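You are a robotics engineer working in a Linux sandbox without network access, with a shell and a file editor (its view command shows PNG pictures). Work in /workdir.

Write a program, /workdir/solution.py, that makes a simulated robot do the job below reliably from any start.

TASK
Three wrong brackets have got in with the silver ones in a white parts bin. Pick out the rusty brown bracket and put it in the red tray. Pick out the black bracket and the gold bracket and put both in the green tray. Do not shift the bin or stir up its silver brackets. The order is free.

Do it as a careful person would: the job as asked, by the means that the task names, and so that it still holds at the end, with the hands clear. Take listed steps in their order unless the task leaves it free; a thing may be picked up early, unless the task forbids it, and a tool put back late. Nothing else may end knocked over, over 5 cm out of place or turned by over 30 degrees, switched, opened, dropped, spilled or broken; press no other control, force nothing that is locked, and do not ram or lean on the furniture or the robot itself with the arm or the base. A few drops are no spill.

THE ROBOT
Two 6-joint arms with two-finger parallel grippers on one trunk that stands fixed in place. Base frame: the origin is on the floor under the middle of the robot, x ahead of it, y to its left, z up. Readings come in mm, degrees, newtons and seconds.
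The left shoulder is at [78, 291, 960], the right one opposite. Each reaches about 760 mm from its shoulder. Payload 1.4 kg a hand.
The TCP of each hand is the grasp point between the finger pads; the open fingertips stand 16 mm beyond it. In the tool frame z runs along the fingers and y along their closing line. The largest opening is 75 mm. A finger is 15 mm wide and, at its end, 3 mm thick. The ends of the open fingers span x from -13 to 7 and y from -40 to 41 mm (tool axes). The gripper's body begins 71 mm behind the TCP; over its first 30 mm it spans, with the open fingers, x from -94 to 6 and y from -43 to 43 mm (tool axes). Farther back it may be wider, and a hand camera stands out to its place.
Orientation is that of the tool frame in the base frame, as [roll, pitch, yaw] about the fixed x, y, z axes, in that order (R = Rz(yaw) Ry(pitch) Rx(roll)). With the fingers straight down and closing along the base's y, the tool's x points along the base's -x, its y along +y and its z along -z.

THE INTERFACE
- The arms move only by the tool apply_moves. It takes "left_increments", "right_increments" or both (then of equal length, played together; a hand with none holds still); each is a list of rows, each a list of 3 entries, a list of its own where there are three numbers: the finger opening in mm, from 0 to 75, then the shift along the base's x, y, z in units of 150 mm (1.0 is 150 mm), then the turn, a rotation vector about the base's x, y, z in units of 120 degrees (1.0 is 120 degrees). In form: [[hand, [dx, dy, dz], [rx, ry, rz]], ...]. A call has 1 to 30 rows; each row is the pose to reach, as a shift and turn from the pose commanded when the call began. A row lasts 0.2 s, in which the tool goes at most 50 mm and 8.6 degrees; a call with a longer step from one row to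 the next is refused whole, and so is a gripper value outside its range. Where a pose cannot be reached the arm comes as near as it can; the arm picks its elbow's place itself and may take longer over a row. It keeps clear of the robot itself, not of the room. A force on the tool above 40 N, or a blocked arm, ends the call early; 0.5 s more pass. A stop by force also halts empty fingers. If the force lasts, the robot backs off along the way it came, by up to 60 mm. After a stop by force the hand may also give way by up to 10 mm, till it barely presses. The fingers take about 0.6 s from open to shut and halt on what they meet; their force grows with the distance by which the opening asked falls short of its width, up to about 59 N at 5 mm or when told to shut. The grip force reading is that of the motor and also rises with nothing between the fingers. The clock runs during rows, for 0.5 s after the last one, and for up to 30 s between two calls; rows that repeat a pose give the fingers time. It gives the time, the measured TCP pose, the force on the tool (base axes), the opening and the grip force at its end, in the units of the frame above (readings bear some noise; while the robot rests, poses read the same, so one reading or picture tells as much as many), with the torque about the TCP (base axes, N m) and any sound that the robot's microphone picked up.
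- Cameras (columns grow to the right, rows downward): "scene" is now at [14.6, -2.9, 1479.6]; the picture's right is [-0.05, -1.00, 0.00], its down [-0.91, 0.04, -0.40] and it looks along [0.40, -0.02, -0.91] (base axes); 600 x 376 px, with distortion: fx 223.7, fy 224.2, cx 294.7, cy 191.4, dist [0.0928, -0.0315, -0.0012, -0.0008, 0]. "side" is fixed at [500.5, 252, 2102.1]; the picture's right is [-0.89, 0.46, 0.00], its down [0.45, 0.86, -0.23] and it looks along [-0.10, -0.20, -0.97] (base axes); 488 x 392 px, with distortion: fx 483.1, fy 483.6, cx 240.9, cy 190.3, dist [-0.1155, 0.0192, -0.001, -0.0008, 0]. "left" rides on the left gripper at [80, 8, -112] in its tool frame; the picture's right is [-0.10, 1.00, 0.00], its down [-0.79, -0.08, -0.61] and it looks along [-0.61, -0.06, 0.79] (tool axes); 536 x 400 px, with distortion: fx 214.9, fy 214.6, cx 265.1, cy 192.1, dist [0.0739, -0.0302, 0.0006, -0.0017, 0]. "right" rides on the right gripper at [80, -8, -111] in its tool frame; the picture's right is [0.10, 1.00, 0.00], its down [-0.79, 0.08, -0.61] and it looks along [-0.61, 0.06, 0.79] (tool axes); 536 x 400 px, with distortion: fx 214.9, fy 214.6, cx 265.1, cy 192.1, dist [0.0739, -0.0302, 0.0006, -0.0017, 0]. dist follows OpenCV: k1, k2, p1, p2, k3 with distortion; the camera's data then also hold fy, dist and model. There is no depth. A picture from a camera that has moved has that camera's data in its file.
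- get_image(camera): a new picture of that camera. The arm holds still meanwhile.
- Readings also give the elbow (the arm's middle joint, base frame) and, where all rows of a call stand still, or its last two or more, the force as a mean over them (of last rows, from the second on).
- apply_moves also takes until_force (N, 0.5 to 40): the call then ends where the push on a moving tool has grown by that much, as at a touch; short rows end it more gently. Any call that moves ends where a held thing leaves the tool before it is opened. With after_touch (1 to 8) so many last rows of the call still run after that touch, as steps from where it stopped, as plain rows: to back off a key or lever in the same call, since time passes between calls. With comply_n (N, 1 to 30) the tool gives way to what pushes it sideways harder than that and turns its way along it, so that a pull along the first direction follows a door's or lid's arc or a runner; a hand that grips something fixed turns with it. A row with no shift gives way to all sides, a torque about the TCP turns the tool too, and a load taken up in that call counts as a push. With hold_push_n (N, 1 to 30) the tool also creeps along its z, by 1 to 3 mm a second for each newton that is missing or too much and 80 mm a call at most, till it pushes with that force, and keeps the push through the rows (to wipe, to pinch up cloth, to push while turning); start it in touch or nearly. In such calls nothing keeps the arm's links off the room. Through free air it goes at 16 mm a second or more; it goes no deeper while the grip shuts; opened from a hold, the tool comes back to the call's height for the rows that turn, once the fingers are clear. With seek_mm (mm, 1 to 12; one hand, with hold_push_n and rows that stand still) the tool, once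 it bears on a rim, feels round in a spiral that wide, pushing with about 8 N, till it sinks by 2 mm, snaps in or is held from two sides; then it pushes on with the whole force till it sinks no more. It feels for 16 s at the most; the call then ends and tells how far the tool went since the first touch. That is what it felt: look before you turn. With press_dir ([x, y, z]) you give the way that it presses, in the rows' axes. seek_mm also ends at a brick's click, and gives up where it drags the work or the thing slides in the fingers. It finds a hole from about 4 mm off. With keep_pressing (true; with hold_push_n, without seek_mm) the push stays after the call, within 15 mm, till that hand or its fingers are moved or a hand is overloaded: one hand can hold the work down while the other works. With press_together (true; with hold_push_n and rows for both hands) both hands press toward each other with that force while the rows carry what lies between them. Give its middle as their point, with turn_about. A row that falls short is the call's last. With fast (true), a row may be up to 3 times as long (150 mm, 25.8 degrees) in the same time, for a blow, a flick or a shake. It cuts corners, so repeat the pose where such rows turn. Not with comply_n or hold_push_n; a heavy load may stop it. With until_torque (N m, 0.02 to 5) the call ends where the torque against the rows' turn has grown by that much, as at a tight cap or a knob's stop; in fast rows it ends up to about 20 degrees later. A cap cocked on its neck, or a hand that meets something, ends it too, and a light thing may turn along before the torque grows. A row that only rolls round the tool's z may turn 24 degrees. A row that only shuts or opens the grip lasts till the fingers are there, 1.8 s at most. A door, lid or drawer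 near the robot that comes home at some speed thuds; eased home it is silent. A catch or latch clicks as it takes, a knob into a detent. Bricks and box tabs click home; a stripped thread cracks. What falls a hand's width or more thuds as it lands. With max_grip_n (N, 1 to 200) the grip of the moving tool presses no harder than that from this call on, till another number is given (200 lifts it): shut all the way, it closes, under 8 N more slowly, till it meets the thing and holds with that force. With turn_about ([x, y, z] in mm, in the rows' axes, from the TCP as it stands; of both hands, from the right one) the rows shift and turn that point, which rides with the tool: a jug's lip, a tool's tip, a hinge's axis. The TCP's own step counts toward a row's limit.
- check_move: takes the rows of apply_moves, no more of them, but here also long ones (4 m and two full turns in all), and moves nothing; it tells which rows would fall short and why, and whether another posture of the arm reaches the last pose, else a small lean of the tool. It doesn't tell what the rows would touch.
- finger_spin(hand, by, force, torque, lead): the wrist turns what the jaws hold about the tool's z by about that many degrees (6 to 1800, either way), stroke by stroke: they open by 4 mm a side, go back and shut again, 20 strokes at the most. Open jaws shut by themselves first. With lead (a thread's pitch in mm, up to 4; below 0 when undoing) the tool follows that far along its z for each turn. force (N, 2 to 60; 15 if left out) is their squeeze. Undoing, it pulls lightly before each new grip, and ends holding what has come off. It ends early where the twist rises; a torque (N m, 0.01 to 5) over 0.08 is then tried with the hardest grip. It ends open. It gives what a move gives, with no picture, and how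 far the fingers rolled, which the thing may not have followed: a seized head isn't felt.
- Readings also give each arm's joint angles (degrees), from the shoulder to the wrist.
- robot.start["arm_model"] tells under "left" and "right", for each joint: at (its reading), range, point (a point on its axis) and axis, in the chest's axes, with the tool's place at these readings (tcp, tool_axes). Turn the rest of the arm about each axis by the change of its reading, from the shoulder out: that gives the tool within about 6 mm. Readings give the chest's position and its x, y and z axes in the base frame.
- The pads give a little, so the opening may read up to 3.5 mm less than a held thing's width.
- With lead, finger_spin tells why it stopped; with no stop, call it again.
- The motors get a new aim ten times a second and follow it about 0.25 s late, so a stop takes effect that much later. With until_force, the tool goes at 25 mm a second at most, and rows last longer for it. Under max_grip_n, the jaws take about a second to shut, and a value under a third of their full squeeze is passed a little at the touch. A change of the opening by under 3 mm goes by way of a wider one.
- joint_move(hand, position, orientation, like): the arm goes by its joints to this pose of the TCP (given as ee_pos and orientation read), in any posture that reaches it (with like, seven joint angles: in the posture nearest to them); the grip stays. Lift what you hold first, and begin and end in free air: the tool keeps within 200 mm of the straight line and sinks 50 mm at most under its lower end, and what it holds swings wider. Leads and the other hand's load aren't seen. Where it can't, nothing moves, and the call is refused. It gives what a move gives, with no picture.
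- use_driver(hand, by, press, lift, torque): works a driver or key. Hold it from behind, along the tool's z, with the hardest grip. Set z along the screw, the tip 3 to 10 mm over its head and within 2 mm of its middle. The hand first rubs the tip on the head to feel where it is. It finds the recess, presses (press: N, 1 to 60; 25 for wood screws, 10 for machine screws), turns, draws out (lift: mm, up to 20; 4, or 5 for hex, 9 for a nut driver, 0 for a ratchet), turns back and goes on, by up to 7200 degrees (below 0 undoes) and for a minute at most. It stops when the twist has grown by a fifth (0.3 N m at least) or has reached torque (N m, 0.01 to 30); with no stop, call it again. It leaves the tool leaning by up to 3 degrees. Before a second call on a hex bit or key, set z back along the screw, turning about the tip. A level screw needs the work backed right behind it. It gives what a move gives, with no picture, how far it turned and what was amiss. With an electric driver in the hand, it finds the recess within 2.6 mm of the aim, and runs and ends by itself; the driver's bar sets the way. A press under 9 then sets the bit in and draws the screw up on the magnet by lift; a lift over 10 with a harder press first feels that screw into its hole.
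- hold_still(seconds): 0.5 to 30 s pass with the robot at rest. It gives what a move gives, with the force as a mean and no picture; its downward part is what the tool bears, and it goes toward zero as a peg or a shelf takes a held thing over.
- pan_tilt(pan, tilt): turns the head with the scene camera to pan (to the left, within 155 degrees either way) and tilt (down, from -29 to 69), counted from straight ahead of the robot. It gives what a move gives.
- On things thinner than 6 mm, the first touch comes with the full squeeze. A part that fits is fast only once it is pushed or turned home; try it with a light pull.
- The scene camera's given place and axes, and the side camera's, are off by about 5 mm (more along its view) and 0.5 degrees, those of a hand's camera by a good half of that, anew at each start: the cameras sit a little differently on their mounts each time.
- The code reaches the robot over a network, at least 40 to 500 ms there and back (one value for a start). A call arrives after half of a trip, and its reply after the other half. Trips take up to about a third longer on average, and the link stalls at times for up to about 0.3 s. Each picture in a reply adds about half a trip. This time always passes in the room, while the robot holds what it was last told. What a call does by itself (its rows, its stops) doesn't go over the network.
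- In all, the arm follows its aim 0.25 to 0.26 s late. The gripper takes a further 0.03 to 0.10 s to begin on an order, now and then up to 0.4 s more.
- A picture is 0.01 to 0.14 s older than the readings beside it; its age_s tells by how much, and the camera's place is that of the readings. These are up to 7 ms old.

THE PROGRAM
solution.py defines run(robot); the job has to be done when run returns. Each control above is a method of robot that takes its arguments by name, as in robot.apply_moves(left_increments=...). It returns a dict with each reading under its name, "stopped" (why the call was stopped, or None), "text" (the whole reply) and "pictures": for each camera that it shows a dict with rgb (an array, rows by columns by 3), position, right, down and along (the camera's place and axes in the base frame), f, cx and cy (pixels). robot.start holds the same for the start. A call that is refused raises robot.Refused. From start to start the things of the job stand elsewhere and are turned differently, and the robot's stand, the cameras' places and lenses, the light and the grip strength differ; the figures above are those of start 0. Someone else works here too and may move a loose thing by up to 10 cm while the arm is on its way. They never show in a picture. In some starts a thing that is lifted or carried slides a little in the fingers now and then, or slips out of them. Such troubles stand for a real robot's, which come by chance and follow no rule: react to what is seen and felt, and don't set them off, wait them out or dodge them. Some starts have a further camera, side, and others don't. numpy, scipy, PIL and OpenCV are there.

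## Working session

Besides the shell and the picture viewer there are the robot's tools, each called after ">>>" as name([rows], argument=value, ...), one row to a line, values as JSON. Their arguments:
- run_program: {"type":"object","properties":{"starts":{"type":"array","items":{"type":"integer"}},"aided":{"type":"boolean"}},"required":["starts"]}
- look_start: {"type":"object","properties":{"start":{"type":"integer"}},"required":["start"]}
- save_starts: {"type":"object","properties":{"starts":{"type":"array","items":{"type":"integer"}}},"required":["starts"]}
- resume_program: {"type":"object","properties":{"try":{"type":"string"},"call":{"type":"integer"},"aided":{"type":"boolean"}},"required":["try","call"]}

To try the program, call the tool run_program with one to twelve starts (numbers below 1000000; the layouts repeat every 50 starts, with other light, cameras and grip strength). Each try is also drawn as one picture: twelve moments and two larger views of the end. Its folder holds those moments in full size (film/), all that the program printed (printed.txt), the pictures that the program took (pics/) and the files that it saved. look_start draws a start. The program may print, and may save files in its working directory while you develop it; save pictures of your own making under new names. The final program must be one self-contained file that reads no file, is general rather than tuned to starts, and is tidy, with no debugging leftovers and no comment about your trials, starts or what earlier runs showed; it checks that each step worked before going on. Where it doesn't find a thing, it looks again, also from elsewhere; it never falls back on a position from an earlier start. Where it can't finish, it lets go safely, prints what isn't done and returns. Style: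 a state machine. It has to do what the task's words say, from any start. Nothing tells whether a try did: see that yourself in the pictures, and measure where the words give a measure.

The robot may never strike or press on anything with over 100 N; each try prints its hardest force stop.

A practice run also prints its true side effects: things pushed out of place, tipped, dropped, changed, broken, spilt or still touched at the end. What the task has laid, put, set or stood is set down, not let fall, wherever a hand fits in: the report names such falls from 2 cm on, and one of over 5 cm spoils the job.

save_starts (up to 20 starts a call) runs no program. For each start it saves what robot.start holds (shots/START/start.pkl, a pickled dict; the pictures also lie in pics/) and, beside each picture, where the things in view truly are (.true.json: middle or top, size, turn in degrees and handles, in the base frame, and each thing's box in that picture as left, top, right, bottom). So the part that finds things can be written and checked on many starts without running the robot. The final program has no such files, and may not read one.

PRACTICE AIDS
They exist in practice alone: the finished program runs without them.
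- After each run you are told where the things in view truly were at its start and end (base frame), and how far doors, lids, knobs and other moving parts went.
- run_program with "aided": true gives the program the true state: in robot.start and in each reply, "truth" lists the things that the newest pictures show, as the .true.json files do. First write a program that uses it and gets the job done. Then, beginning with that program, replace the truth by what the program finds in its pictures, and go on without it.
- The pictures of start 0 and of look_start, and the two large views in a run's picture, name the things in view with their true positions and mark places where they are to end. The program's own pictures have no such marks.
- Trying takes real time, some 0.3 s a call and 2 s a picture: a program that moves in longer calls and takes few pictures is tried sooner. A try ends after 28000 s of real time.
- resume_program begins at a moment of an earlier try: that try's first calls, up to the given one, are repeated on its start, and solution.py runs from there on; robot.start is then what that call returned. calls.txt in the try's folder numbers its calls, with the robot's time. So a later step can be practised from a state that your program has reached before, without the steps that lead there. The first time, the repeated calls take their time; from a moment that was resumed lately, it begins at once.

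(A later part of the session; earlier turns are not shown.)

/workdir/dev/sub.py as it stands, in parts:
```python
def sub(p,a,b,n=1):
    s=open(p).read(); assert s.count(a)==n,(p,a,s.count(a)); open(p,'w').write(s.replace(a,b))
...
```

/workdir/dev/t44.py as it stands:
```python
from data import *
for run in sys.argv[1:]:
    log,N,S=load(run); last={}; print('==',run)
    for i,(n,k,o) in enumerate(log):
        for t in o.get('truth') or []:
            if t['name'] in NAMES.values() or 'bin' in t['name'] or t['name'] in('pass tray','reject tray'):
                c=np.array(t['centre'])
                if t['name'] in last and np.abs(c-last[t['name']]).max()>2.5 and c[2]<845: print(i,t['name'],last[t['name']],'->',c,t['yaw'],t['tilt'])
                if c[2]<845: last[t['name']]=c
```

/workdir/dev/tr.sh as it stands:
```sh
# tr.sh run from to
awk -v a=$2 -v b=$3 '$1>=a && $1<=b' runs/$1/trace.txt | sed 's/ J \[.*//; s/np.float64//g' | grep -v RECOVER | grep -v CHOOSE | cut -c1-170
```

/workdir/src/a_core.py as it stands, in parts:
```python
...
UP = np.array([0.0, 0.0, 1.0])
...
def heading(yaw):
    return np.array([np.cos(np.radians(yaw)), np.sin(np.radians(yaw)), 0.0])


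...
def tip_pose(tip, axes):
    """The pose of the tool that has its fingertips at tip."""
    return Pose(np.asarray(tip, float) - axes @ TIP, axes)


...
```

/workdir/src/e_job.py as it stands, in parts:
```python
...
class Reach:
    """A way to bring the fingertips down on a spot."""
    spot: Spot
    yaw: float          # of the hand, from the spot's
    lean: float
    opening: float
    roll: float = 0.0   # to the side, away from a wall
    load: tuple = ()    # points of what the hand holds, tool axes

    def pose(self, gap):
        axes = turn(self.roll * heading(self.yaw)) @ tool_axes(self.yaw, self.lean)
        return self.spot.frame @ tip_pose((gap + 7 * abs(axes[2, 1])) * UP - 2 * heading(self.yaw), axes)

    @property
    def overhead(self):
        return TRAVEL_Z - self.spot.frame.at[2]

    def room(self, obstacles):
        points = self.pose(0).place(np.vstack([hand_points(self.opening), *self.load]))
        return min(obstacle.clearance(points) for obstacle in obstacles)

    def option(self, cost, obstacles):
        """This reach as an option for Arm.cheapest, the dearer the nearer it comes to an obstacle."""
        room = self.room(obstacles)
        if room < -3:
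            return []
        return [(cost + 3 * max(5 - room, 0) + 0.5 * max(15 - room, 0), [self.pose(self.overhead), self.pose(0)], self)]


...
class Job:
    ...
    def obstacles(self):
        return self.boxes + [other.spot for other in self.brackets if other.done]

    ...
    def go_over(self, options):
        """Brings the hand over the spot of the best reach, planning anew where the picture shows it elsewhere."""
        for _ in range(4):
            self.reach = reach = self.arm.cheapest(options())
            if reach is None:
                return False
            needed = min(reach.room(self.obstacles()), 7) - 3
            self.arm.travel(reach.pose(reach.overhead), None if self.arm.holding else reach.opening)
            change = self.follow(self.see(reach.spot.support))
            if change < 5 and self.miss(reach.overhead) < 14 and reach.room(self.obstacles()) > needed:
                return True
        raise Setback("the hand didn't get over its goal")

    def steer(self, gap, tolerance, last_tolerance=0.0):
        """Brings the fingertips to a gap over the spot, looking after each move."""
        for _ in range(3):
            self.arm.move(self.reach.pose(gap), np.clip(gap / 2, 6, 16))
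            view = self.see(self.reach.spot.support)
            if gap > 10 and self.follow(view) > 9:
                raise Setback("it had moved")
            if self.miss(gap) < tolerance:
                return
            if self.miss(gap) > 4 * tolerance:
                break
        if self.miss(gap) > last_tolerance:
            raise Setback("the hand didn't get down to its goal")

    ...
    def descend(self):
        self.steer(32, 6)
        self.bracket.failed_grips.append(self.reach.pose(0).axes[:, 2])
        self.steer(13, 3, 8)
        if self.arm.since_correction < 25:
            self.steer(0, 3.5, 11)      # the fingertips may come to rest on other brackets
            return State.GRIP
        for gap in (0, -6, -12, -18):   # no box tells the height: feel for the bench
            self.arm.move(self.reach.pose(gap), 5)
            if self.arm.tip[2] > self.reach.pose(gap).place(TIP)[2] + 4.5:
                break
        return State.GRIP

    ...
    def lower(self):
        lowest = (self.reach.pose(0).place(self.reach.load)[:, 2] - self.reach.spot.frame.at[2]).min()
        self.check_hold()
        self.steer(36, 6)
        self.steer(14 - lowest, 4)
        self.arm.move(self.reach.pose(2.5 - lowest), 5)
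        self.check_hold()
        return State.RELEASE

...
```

```bash
cd /workdir; export PYTHONPATH=$PYTHONPATH:dev; sed -n 1,200p dev/wrap.py; ls runs/021_start4 runs/021_start4/film; sed -n 30,45p runs/021_start4/calls.txt | cut -c1-250
```

```text
# ======== development wrapper
import pickle as _pk, time as _tm, traceback as _tb
_run = run
NOTES = []; TRACE = []
def say(*a):
    TRACE.append('%3d ' % (len(REC.log) - 1) + ' '.join(str(x) for x in a))
class _Rec:
    def __init__(s, r): s._r = r; s.start = r.start; s.Refused = r.Refused; s.log = [('start', {}, r.start)]; s.hook = None
    def __getattr__(s, n):
        f = getattr(s._r, n)
        def g(**k):
            if s.hook: k = s.hook(n, k) or k
            try: o = f(**k)
            except s.Refused as e:
                say('REFUSED', n, e); raise
            s.log.append((n, k, o))
            if n == 'check_move' and 'every row is in reach' not in o['text']: say('   check:', o['text'][:150].replace('\n', ' '))
            elif o.get('stopped') or 'out of reach' in o['text']: say('   STOP', o.get('stopped'), [l for l in o['text'].split('\n') if not l.startswith(('left_', 'right_', 'clock', 'chest', 'head'))])
            elif 'sound' in o['text'] or 'heard' in o['text']: say('   SOUND', [l for l in o['text'].split('\n') if 'sound' in l or 'heard' in l])
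            return o
        return g
def _spy(cls, name, after):
    f = getattr(cls, name)
    def g(self, *a, **k):
        o = f(self, *a, **k); after(self, o, *a, **k); return o
    setattr(cls, name, g)
round = lambda v, n=None, _r=round: _r(float(v), n)
_r1 = lambda v: np.round(v, 1).tolist()
def _state(name):
    f = getattr(Job, name)
    def g(self):
        globals()['JOB'] = self
        say(name.upper(), self.bracket.colour, self.arm.side, 'w', self.arm.width)
        try: return f(self)
        except (Setback, self.robot.Refused) as e:
            say('SETBACK', e); print('SETBACK', len(REC.log), name, self.bracket.colour, e); raise
    setattr(Job, name, g)
for _s in State:
    if _s is not State.END: _state(_s.name.lower())
_FITS = []
_spy(Arm, '_fix', lambda s, o, *a: _FITS.append(float(round(float(o.quality), 2))))
def _loc(a, ok, view, box, *_):
    _M.clear()
    say('   locate', box.name, ok, _FITS[:], 'box', _r1(box.xy), _r1(box.yaw), 'm%.2f' % box.margin if box.margin < 9 else '', 'tip', _r1(box.frame.local(a.tip) - box.FLOOR_Z * UP), 'lvl', _r1(turn_of(a.level)[:2]), _r1(a.rise), 'J', _r1(a.angles), 'F', a.reply[a.side + '_contact_force'])
    NOTES.append(dict(tag=JOB.bracket.colour, i=len(REC.log) - 1, side=a.side, pose=(a.pose.at, a.pose.axes), mount=(a.mount.at, a.mount.axes), width=a.width, ok=ok, box=(box.name, box.xy, box.yaw), fits=_FITS[:], holding=a.holding))
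    _FITS.clear()
_spy(Arm, 'locate', _loc)
_spy(Arm, '_calibrate', lambda a, o, v: say('   calib', a.side, a.calibrated, _r1(a.mount.at)))
_M = []
_match = match
def match(*a, **k):
    o = _match(*a, **k); _M.append(o); return o
def _sight(b, o, view, support, near=None, track=False):
    c = [m.contrast for m in _M[-4:] if o is None or o is near or m.xy is o.xy]; _M.clear(); c = round(float(max(c + [0])), 2); w = o and bool(o.shows_whole(view))
    say('   sight', b.colour, support.name, near is not None, c, o and (w, _r1(o.xy), _r1(o.yaw), o.rest), 'KEPT' * (o is not None and o is near))
    SIGHTS.append(dict(fell=b.fell, track=track, i=len(REC.log) - 1, colour=b.colour, support=(support.name, support.xy, support.yaw), pose=(view.pose.at, view.pose.axes), side=JOB.arm.side, tool=(JOB.arm.pose.at, JOB.arm.pose.axes), width=JOB.arm.width, near=near and (near.xy, near.yaw), found=o and (c, w, o.xy, o.yaw), done=[k.colour for k in JOB.brackets if k.done], boxes=[(x.name, x.xy, x.yaw) for x in JOB.boxes]))
SIGHTS = []
_spy(Bracket, 'sight', _sight)
_spy(Bracket, 'track', lambda b, o, view, spot: _sight(b, o, view, spot.support, spot, True))
_spy(Box, 'seek', lambda b, o, *a: say('   seek', b.name, round(b.certainty, 2), 'm%.2f' % b.margin, b.xy is not None and _r1(b.xy), _r1(b.yaw)))
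def _plan(a, o, options):
    if isinstance(o, Reach): say('   plan', len(options), 'cost', [round(float(c), 1) for c, _, p in options if p is o], o.spot.support.name, _r1(o.spot.xy), _r1(o.spot.yaw), 'yaw', o.yaw, 'lean', o.lean, "open", o.opening, "roll", o.roll)
    elif o is None: say('   plan NONE', len(options))
    else: say('   look', len(options), 'cost', [round(float(c), 1) for c, _, p in options if p is o], _r1(o.place(TIP)), 'lean', _r1(np.degrees(np.arccos(-o.axes[2, 2]))))
_spy(Arm, 'cheapest', _plan)
def _slim(r):
    return r
def run(robot):
    rec = _Rec(robot); globals()['REC'] = rec; t = _tm.process_time()
    if 'HOOK' in globals(): rec.hook = HOOK
    try: _run(rec)
    except Exception:
        say(_tb.format_exc()); raise
    finally:
        open('trace.txt', 'w').write('\n'.join(TRACE) + '\n')
        _pk.dump((rec.log, NOTES, SIGHTS), open('log.pkl', 'wb'))
        print('calls', len(rec.log), 'cpu', round(_tm.process_time() - t), 'done', [b.done for b in JOB.brackets])
runs/021_start4:
calls.txt
film
film.png
log.pkl
pics
printed.txt
solution.py
trace.txt

runs/021_start4/film:
00_0s.png
01_23s.png
02_47s.png
03_89s.png
04_114s.png
05_146s.png
06_183s.png
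07_233s.png
08_298s.png
09_422s.png
10_524s.png
11_616s.png
30 61.5 s apply_moves
31 61.7 s get_image
32 63.7 s check_move
33 67.7 s apply_moves
34 67.8 s get_image
35 72.4 s apply_moves
36 72.6 s get_image
37 75.1 s apply_moves
38 75.3 s get_image
39 77.9 s apply_moves
40 78.1 s get_image
41 80.6 s apply_moves
42 83.3 s apply_moves
43 83.7 s check_move
44 88.9 s apply_moves
45 89.1 s get_image
```

```bash
cd /workdir; export PYTHONPATH=$PYTHONPATH:dev; sh dev/tr.sh 021_start17 70 200 | grep -v "locate" | cut -c1-200 | head -90; python dev/t44.py 021_start17
```

```text
 70    sight black bin False 0.79 (False, [-25.2, 0.5], 2.4, (0, 0)) 
 70 LOOK_OUT black left w 74.9
 71    look 135 cost [14.6] [468.0, -34.9, 888.0] lean 25.0
 72 INSPECT black left w 74.9
 73    sight black bin False 0.92 (True, [-25.1, 0.8], 3.4, (0, 0)) 
 73 APPROACH black left w 74.9
 74    plan 254 cost [6.1] bin [-25.1, 0.8] 3.4 yaw 0 lean 27 open 25 roll 0
 76    sight black bin True 0.85 (False, [-19.9, 0.2], 180.1, (0, 0)) 
 76 DESCEND black left w 24.5
 82 GRIP black left w 24.5
 84 CARRY black left w 13.2
 85    plan 138 cost [6.9] green tray [-22.0, 0.0] 6.9 yaw 0 lean 24 open 25 roll 0.0
 86    INJECTED slip [443.7, -29.2, 780.0]
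 87    STOP the held thing left the tool ["left joints allow a turn about the tool's z of: [160.0, -70.0]"]
 87 SETBACK the left arm stopped short (the held thing left the tool)
 88 LOOK_OUT black left w 0.0
 89    look 135 cost [4.2] [446.7, 2.6, 968.0] lean 25.0
 91 INSPECT black left w 74.9
 92    sight black bin False 0.45 None 
 92 LOOK_OUT black left w 74.9
 93    look 135 cost [3.2] [482.5, -3.5, 928.0] lean 25.0
 94 INSPECT black left w 74.9
 95    sight black bin False 0.52 None 
 95 LOOK_OUT black left w 74.9
 96    look 135 cost [6.7] [465.4, -12.3, 888.0] lean 25.0
 97 INSPECT black left w 74.9
 98    sight black bin False 0.79 (True, [5.2, -0.6], -7.9, (0, 0)) 
 98 APPROACH black left w 74.9
 99    plan 260 cost [3.6] bin [5.2, -0.6] -7.9 yaw 0 lean 33 open 25 roll 0
101    sight black bin True 0.78 (True, [4.0, 0.5], -2.2, (0, 0)) 
101 DESCEND black left w 24.7
103    sight black bin True 0.78 (True, [-5.4, 0.5], 173.2, (0, 0)) 
103 SETBACK it had moved
105 LOOK_OUT black left w 24.7
106    look 135 cost [7.3] [462.4, -33.5, 888.0] lean 25.0
107 INSPECT black left w 74.8
108    sight black bin False 0.68 (True, [4.1, 0.3], 0.7, (0, 0)) 
108 APPROACH black left w 74.8
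109    plan 260 cost [3.6] bin [4.1, 0.3] 0.7 yaw 0 lean 33 open 25 roll 0
111    sight black bin True 0.75 (True, [4.4, 1.0], -0.2, (0, 0)) 
111 DESCEND black left w 25.1
113    sight black bin True 0.79 (True, [-5.3, 0.4], 174.7, (0, 0)) 
113 SETBACK it had moved
115 LOOK_OUT black left w 25.1
116    look 135 cost [8.3] [491.5, -21.4, 888.0] lean 35.0
117 INSPECT black left w 75.1
118    sight black bin False 0.79 (True, [4.5, -1.4], -13.3, (0, 0)) 
118 APPROACH black left w 75.1
119    plan 260 cost [3.0] bin [4.5, -1.4] -13.3 yaw 0 lean 30 open 25 roll 0
121    sight black bin True 0.76 (True, [4.7, 0.4], -2.1, (0, 0)) 
122    plan 260 cost [3.6] bin [4.7, 0.4] -2.1 yaw 0 lean 33 open 25 roll 0
124    sight black bin True 0.75 (True, [5.2, 0.9], 0.0, (0, 0)) 
124 DESCEND black left w 24.7
126    sight black bin True 0.7 (True, [-5.1, 1.1], 179.8, (0, 0)) 
126 SETBACK it had moved
128 LOOK_OUT black left w 24.7
129    look 135 cost [9.3] [419.9, -28.1, 928.0] lean 25.0
130 INSPECT black left w 74.6
131    sight black bin False 0.68 (True, [5.4, 0.6], 0.0, (0, 0)) 
131 APPROACH black left w 74.6
132    plan 260 cost [3.6] bin [5.4, 0.6] 0.0 yaw 0 lean 33 open 25 roll 0
134    sight black bin True 0.76 (True, [5.9, 1.0], 0.7, (0, 0)) 
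134 DESCEND black left w 25.6
136    sight black bin True 0.79 (True, [-6.9, 0.7], 176.1, (0, 0)) 
136 SETBACK it had moved
138 LOOK_OUT black left w 25.6
139    look 135 cost [9.9] [398.9, 39.5, 968.0] lean 25.0
140 INSPECT black left w 74.7
141    sight black bin False 0.65 (True, [4.7, -0.4], -5.6, (0, 0)) 
141 APPROACH black left w 74.7
142    plan 260 cost [3.6] bin [4.7, -0.4] -5.6 yaw 0 lean 33 open 25 roll 0
144    sight black bin True 0.75 (True, [4.4, 0.4], -1.8, (0, 0)) 
144 DESCEND black left w 25.2
146    sight black bin True 0.77 (True, [-5.7, 0.8], 172.6, (0, 0)) 
146 SETBACK it had moved
148 LOOK_OUT black left w 25.2
149    look 135 cost [10.5] [445.8, 79.5, 968.0] lean 25.0
150 INSPECT black left w 74.4
151    sight black bin False 0.65 (True, [4.2, -1.0], -14.0, (0, 0)) 
151 APPROACH black left w 74.4
152    plan 260 cost [3.0] bin [4.2, -1.0] -14.0 yaw 0 lean 30 open 25 roll 0
154    sight black bin True 0.77 (True, [6.1, 0.2], -3.5, (0, 0)) 
155    plan 260 cost [3.6] bin [6.1, 0.2] -3.5 yaw 0 lean 33 open 25 roll 0
157    sight black bin True 0.81 (True, [4.7, 0.6], -2.0, (0, 0)) 
157 DESCEND black left w 25.1
159    sight black bin True 0.72 (False, [-7.8, 0.8], 173.1, (0, 0)) 
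161    sight black bin True 0.78 (False, [-8.1, 0.9], 171.1, (0, 0)) 
167 SETBACK the hand didn't get down to its goal
169 LOOK_OUT black left w 24.8
170    look 135 cost [11.1] [472.2, 24.0, 888.0] lean 35.0
== 021_start17
28 rusty bracket [476.  -3. 824.] -> [ 433. -253.  824.] -33.0 0
30 rusty bracket [ 433. -253.  824.] -> [ 432. -252.  801.] -33.0 0
32 rusty bracket [ 432. -252.  801.] -> [ 433. -252.  790.] -33.0 0
58 yellow zinc bracket [477. -57. 825.] -> [534. 113. 828.] -20.0 4
60 yellow zinc bracket [534. 113. 828.] -> [535. 112. 822.] -18.0 5
62 yellow zinc bracket [535. 112. 822.] -> [536. 108. 802.] -18.0 4
64 yellow zinc bracket [536. 108. 802.] -> [536. 106. 791.] -19.0 4
65 yellow zinc bracket [536. 106. 791.] -> [536. 106. 788.] -20.0 0
87 black bracket [476. -30. 825.] -> [502. -29. 828.] 179.0 169
162 black bracket [502. -29. 828.] -> [501. -32. 827.] 175.0 171
197 black bracket [500. -35. 827.] -> [500. 142. 821.] 141.0 169
199 black bracket [500. 142. 821.] -> [498. 139. 805.] 140.0 169
201 black bracket [498. 139. 805.] -> [497. 138. 793.] 140.0 169
202 black bracket [497. 138. 793.] -> [499. 138. 789.] 140.0 156
```

```bash
cd /workdir; export PYTHONPATH=$PYTHONPATH:dev; awk '$1>=31 && $1<=41' runs/021_start4/trace.txt | grep "locate bin" | sed 's/.*tip/tip/' ; awk '$1>=79 && $1<=113' runs/021_start4/trace.txt | grep -E "locate bin|STOP" | cut -c1-420 | sed 's/.*tip/tip/'; cat runs/021_start4/printed.txt | cut -c1-250 | head -40
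```

```text
tip [-8.7, -70.1, 70.7] lvl [-5.8, 1.2] -7.2 J [33.6, 36.1, 71.0, 54.6, 86.4, 0.7] F [-4.7, -4.5, -0.6]
tip [-29.3, -80.0, 62.3] lvl [-8.0, 1.6] -14.0 J [40.5, 11.2, 115.9, 11.9, 108.8, 28.4] F [3.8, 2.2, -0.7]
tip [-26.7, -83.2, -3.0] lvl [-8.0, 1.6] -14.0 J [40.4, 18.5, 124.6, -4.7, 110.5, 31.4] F [-1.6, -0.7, 3.9]
tip [-27.1, -82.3, -3.2] lvl [-8.0, 1.6] -14.0 J [40.5, 18.5, 124.6, -4.8, 110.2, 31.4] F [-2.1, -3.7, 4.6]
tip [-26.7, -82.2, -3.2] lvl [-8.0, 1.6] -14.0 J [40.5, 18.5, 124.6, -5.0, 110.2, 30.6] F [-1.1, -2.5, 3.9]
tip [-25.0, -68.9, 62.0] lvl [-6.5, 1.1] -16.9 J [26.3, 14.5, 112.6, 13.1, 75.2, 33.4] F [3.8, 2.8, 0.2]
tip [-15.6, -66.3, 15.1] lvl [-6.3, 0.9] -15.8 J [25.4, 20.8, 119.3, -3.1, 72.9, 34.6] F [-0.2, -0.2, 4.6]
tip [-83.1, -113.9, 156.7] lvl [-5.5, 1.0] -7.0 J [33.7, 15.4, 81.8, 63.7, 85.1, 0.3] F [-3.0, -3.5, -3.1]
tip [-110.5, -82.0, 67.6] lvl [-7.7, 1.2] -8.1 J [44.2, 9.7, 110.4, 35.2, 102.2, 38.1] F [0.8, 0.5, 1.4]
tip [-29.6, -75.1, 61.1] lvl [-7.2, 1.3] -15.2 J [32.4, 12.6, 113.3, 14.5, 90.5, 33.9] F [-1.2, -0.2, 0.5]
 93    STOP stopped in row 5 (right hand): the force on the tool passed its limit at 40 N (the readings are from after the stop); the commanded pose is now the measured one ["right joints allow a turn about the tool's z of: [80.0, -150.0]", 'stops so far: 1, the hardest at 40 N', 'stopped in row 5 (right hand): the force on the tool passed its limit at 40 N (the readings are from after the stop); the commanded pose i
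tip [-92.3, -82.0, 157.4] lvl [-7.0, 1.5] -5.7 J [38.2, 17.9, 78.6, 65.6, 93.6, 33.8] F [-2.1, -3.6, -1.3]
tip [-0.8, -59.6, 109.6] lvl [-7.1, 1.9] -5.7 J [33.4, 39.2, 57.6, 64.6, 92.3, 29.0] F [-5.7, -3.6, -3.3]
tip [-45.2, -103.0, 64.2] lvl [-5.2, 0.4] -10.5 J [29.0, 16.2, 103.6, 33.7, 70.7, -31.7] F [2.6, 2.5, 0.0]
tip [-26.6, -76.1, 63.0] lvl [-6.2, 1.2] -14.9 J [25.7, 17.4, 106.5, 21.8, 75.5, 34.1] F [-2.4, -0.4, -0.6]
112    STOP stopped in row 6 (right hand): the force on the tool passed its limit at 40 N (the readings are from after the stop); the commanded pose is now the measured one ["right joints allow a turn about the tool's z of: [80.0, -160.0]", 'stops so far: 2, the hardest at 40 N', 'stopped in row 6 (right hand): the force on the tool passed its limit at 40 N (the readings are from after the stop); the commanded pose i
scenario [['drop', 'rusty', 'carry', 'bin', '-20', '-84', '108', '0']]
SETBACK 24 carry rusty the right arm stopped short (the held thing left the tool)
SETBACK 41 descend rusty the hand didn't get down to its goal
SETBACK 69 grip rusty the grip missed
SETBACK 82 descend rusty the hand didn't get down to its goal
SETBACK 94 descend rusty the right arm stopped short (stopped in row 5 (right hand): the force on the tool passed its limit at 40 N (the readings are from after the stop); the commanded pose is now the measured one)
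SETBACK 113 descend rusty the right arm stopped short (stopped in row 6 (right hand): the force on the tool passed its limit at 40 N (the readings are from after the stop); the commanded pose is now the measured one)
SETBACK 128 approach rusty the right arm can't grip it
SETBACK 159 descend rusty the hand didn't get down to its goal
SETBACK 248 look_out rusty the left arm didn't find it
Not done: the rusty bracket is not known to be in the red tray. the left arm didn't find it
calls 306 cpu 153 done [True, True, False]
```

View /workdir/runs/021_start4/film.png

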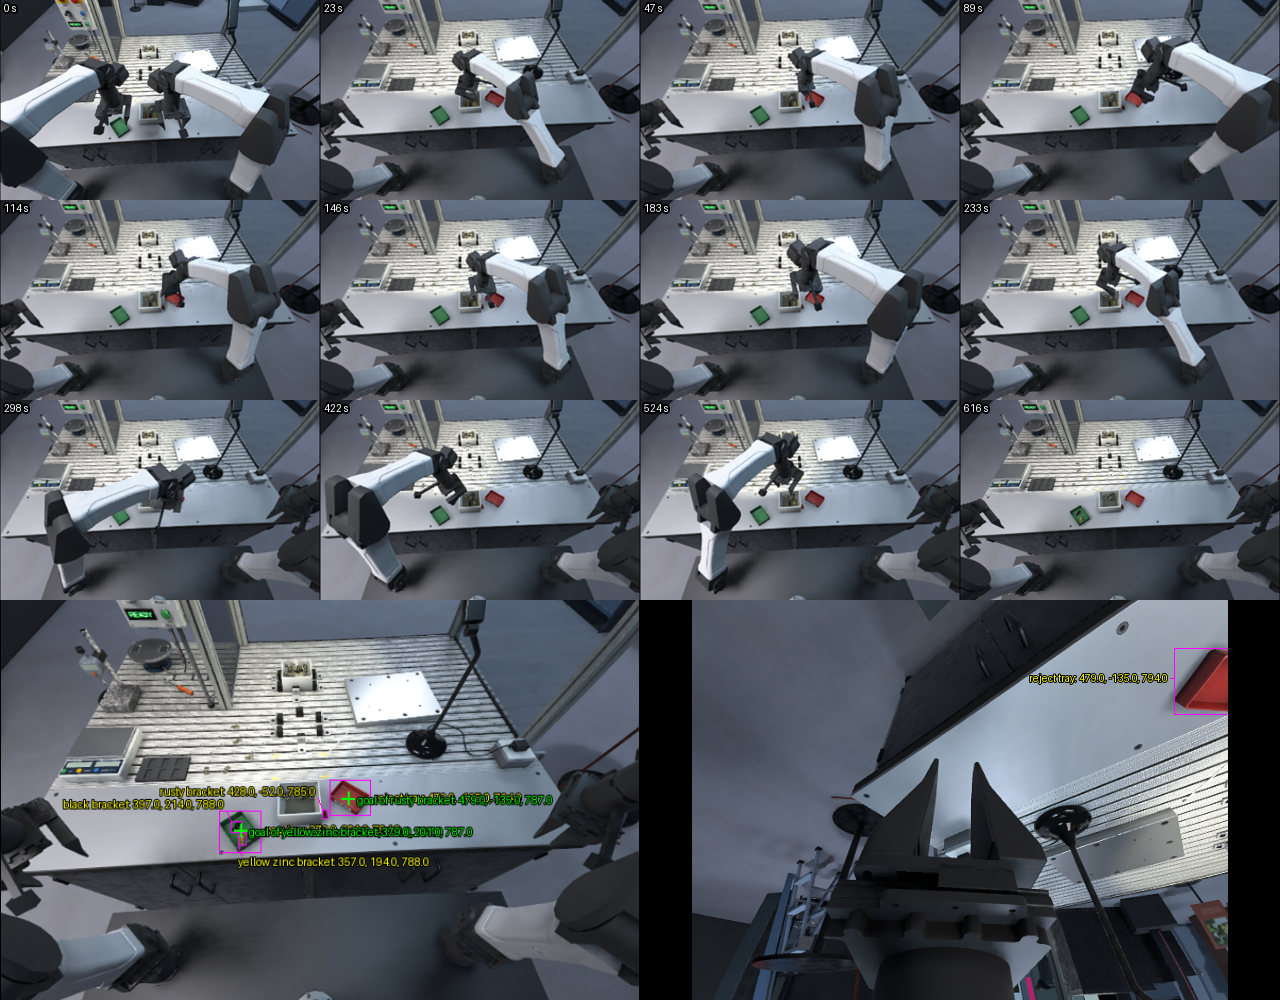

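```bash
cd /workdir; export PYTHONPATH=$PYTHONPATH:dev; cp -r src src_v4; cat dev/sub.py; cat dev/mk.sh; cat > /tmp/e1.py <<'EOF'
from sub import *
sub(E, "tip_pose((gap + 7 * abs(axes[2, 1])) * UP - 2 * heading(self.yaw), axes)", "tip_pose(gap * UP - 2 * heading(self.yaw), axes)")
sub(E, """    load: tuple = ()    # points of what the hand holds, tool axes
""", """    load: tuple = ()    # points of what the hand holds, tool axes

    LEAST_ROOM = -3.0   # the hand's outline is a generous one
""")
sub(E, "if room < -3:", "if room < self.LEAST_ROOM:")
sub(E, "needed = min(reach.room(self.obstacles()), 7) - 3", "needed = np.clip(reach.room(self.obstacles()) - 3, Reach.LEAST_ROOM, 4)")
sub(E, "self.steer(32, 6)", "self.steer(32, 6, 9)")
sub(E, "self.steer(36, 6)", "self.steer(36, 6, 9)")
sub(E, "self.steer(14 - lowest, 4)", "self.steer(14 - lowest, 4, 6)")
sub(E, "def steer(self, gap, tolerance, last_tolerance=0.0):", "def steer(self, gap, tolerance, last_tolerance):")
EOF
python /tmp/e1.py; cat dev/mkhook.py | head -20; ls shots | tr '\n' ' '
```

```text
def sub(p,a,b,n=1):
    s=open(p).read(); assert s.count(a)==n,(p,a,s.count(a)); open(p,'w').write(s.replace(a,b))
A,B,C,D,E=['/workdir/src/'+f for f in ('a_core.py','b_box.py','c_bracket.py','d_arm.py','e_job.py')]
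cd /workdir; cat src/[a-e]_*.py dev/wrap.py $@ > solution.py; python -c "import ast;ast.parse(open('solution.py').read())"
# python dev/mkhook.py start:scenario ...   -> dev/hook.py
import sys,pickle
T={}
for a in sys.argv[1:]:
    s,sc=a.split(':',1); st=pickle.load(open(f'shots/{s}/start.pkl','rb'))
    T[str([round(float(v)) for v in list(st['left_ee_pos'])+list(st['right_ee_pos'])])]=sc
open('dev/hook.py','w').write('SCEN = %r\n'%T + '''
import sys as _sys
def _in(name):
    f = _sys._getframe()
    while f:
        if f.f_code.co_name == name: return True
        f = f.f_back
class _Faulty:
    def __init__(s, r):
        s._r = r; s.Refused = r.Refused; s.start = dict(r.start)
        key = min(SCEN, key=lambda k: np.abs(np.array(eval(k)) - np.r_[r.start['left_ee_pos'], r.start['right_ee_pos']]).sum())
        s.todo = [x.split(',') for x in SCEN[key].split('+')]
        print('scenario', s.todo)
        if ['noside'] in s.todo: s.start['pictures'] = {k: v for k, v in r.start['pictures'].items() if k != 'side'}
0 1 10 1001 10030 11 12 123456 13 14 15 16 17 18 19 2 20 2002 20020 21 22 23 24 25 26 27 271828 28 29 3 30 300024 3033 31 31415 32 33 34 35 36 37 38 39 4 4321 5 500012 6 650003 65536 7 700007 77777 8 8008 850035 9 900019 999901 999939 
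```

```bash
cd /workdir; sh dev/mk.sh; tail -5 solution.py; grep -c SCEN solution.py
```

```text
        say(_tb.format_exc()); raise
    finally:
        open('trace.txt', 'w').write('\n'.join(TRACE) + '\n')
        _pk.dump((rec.log, NOTES, SIGHTS), open('log.pkl', 'wb'))
        print('calls', len(rec.log), 'cpu', round(_tm.process_time() - t), 'done', [b.done for b in JOB.brackets])
2
```

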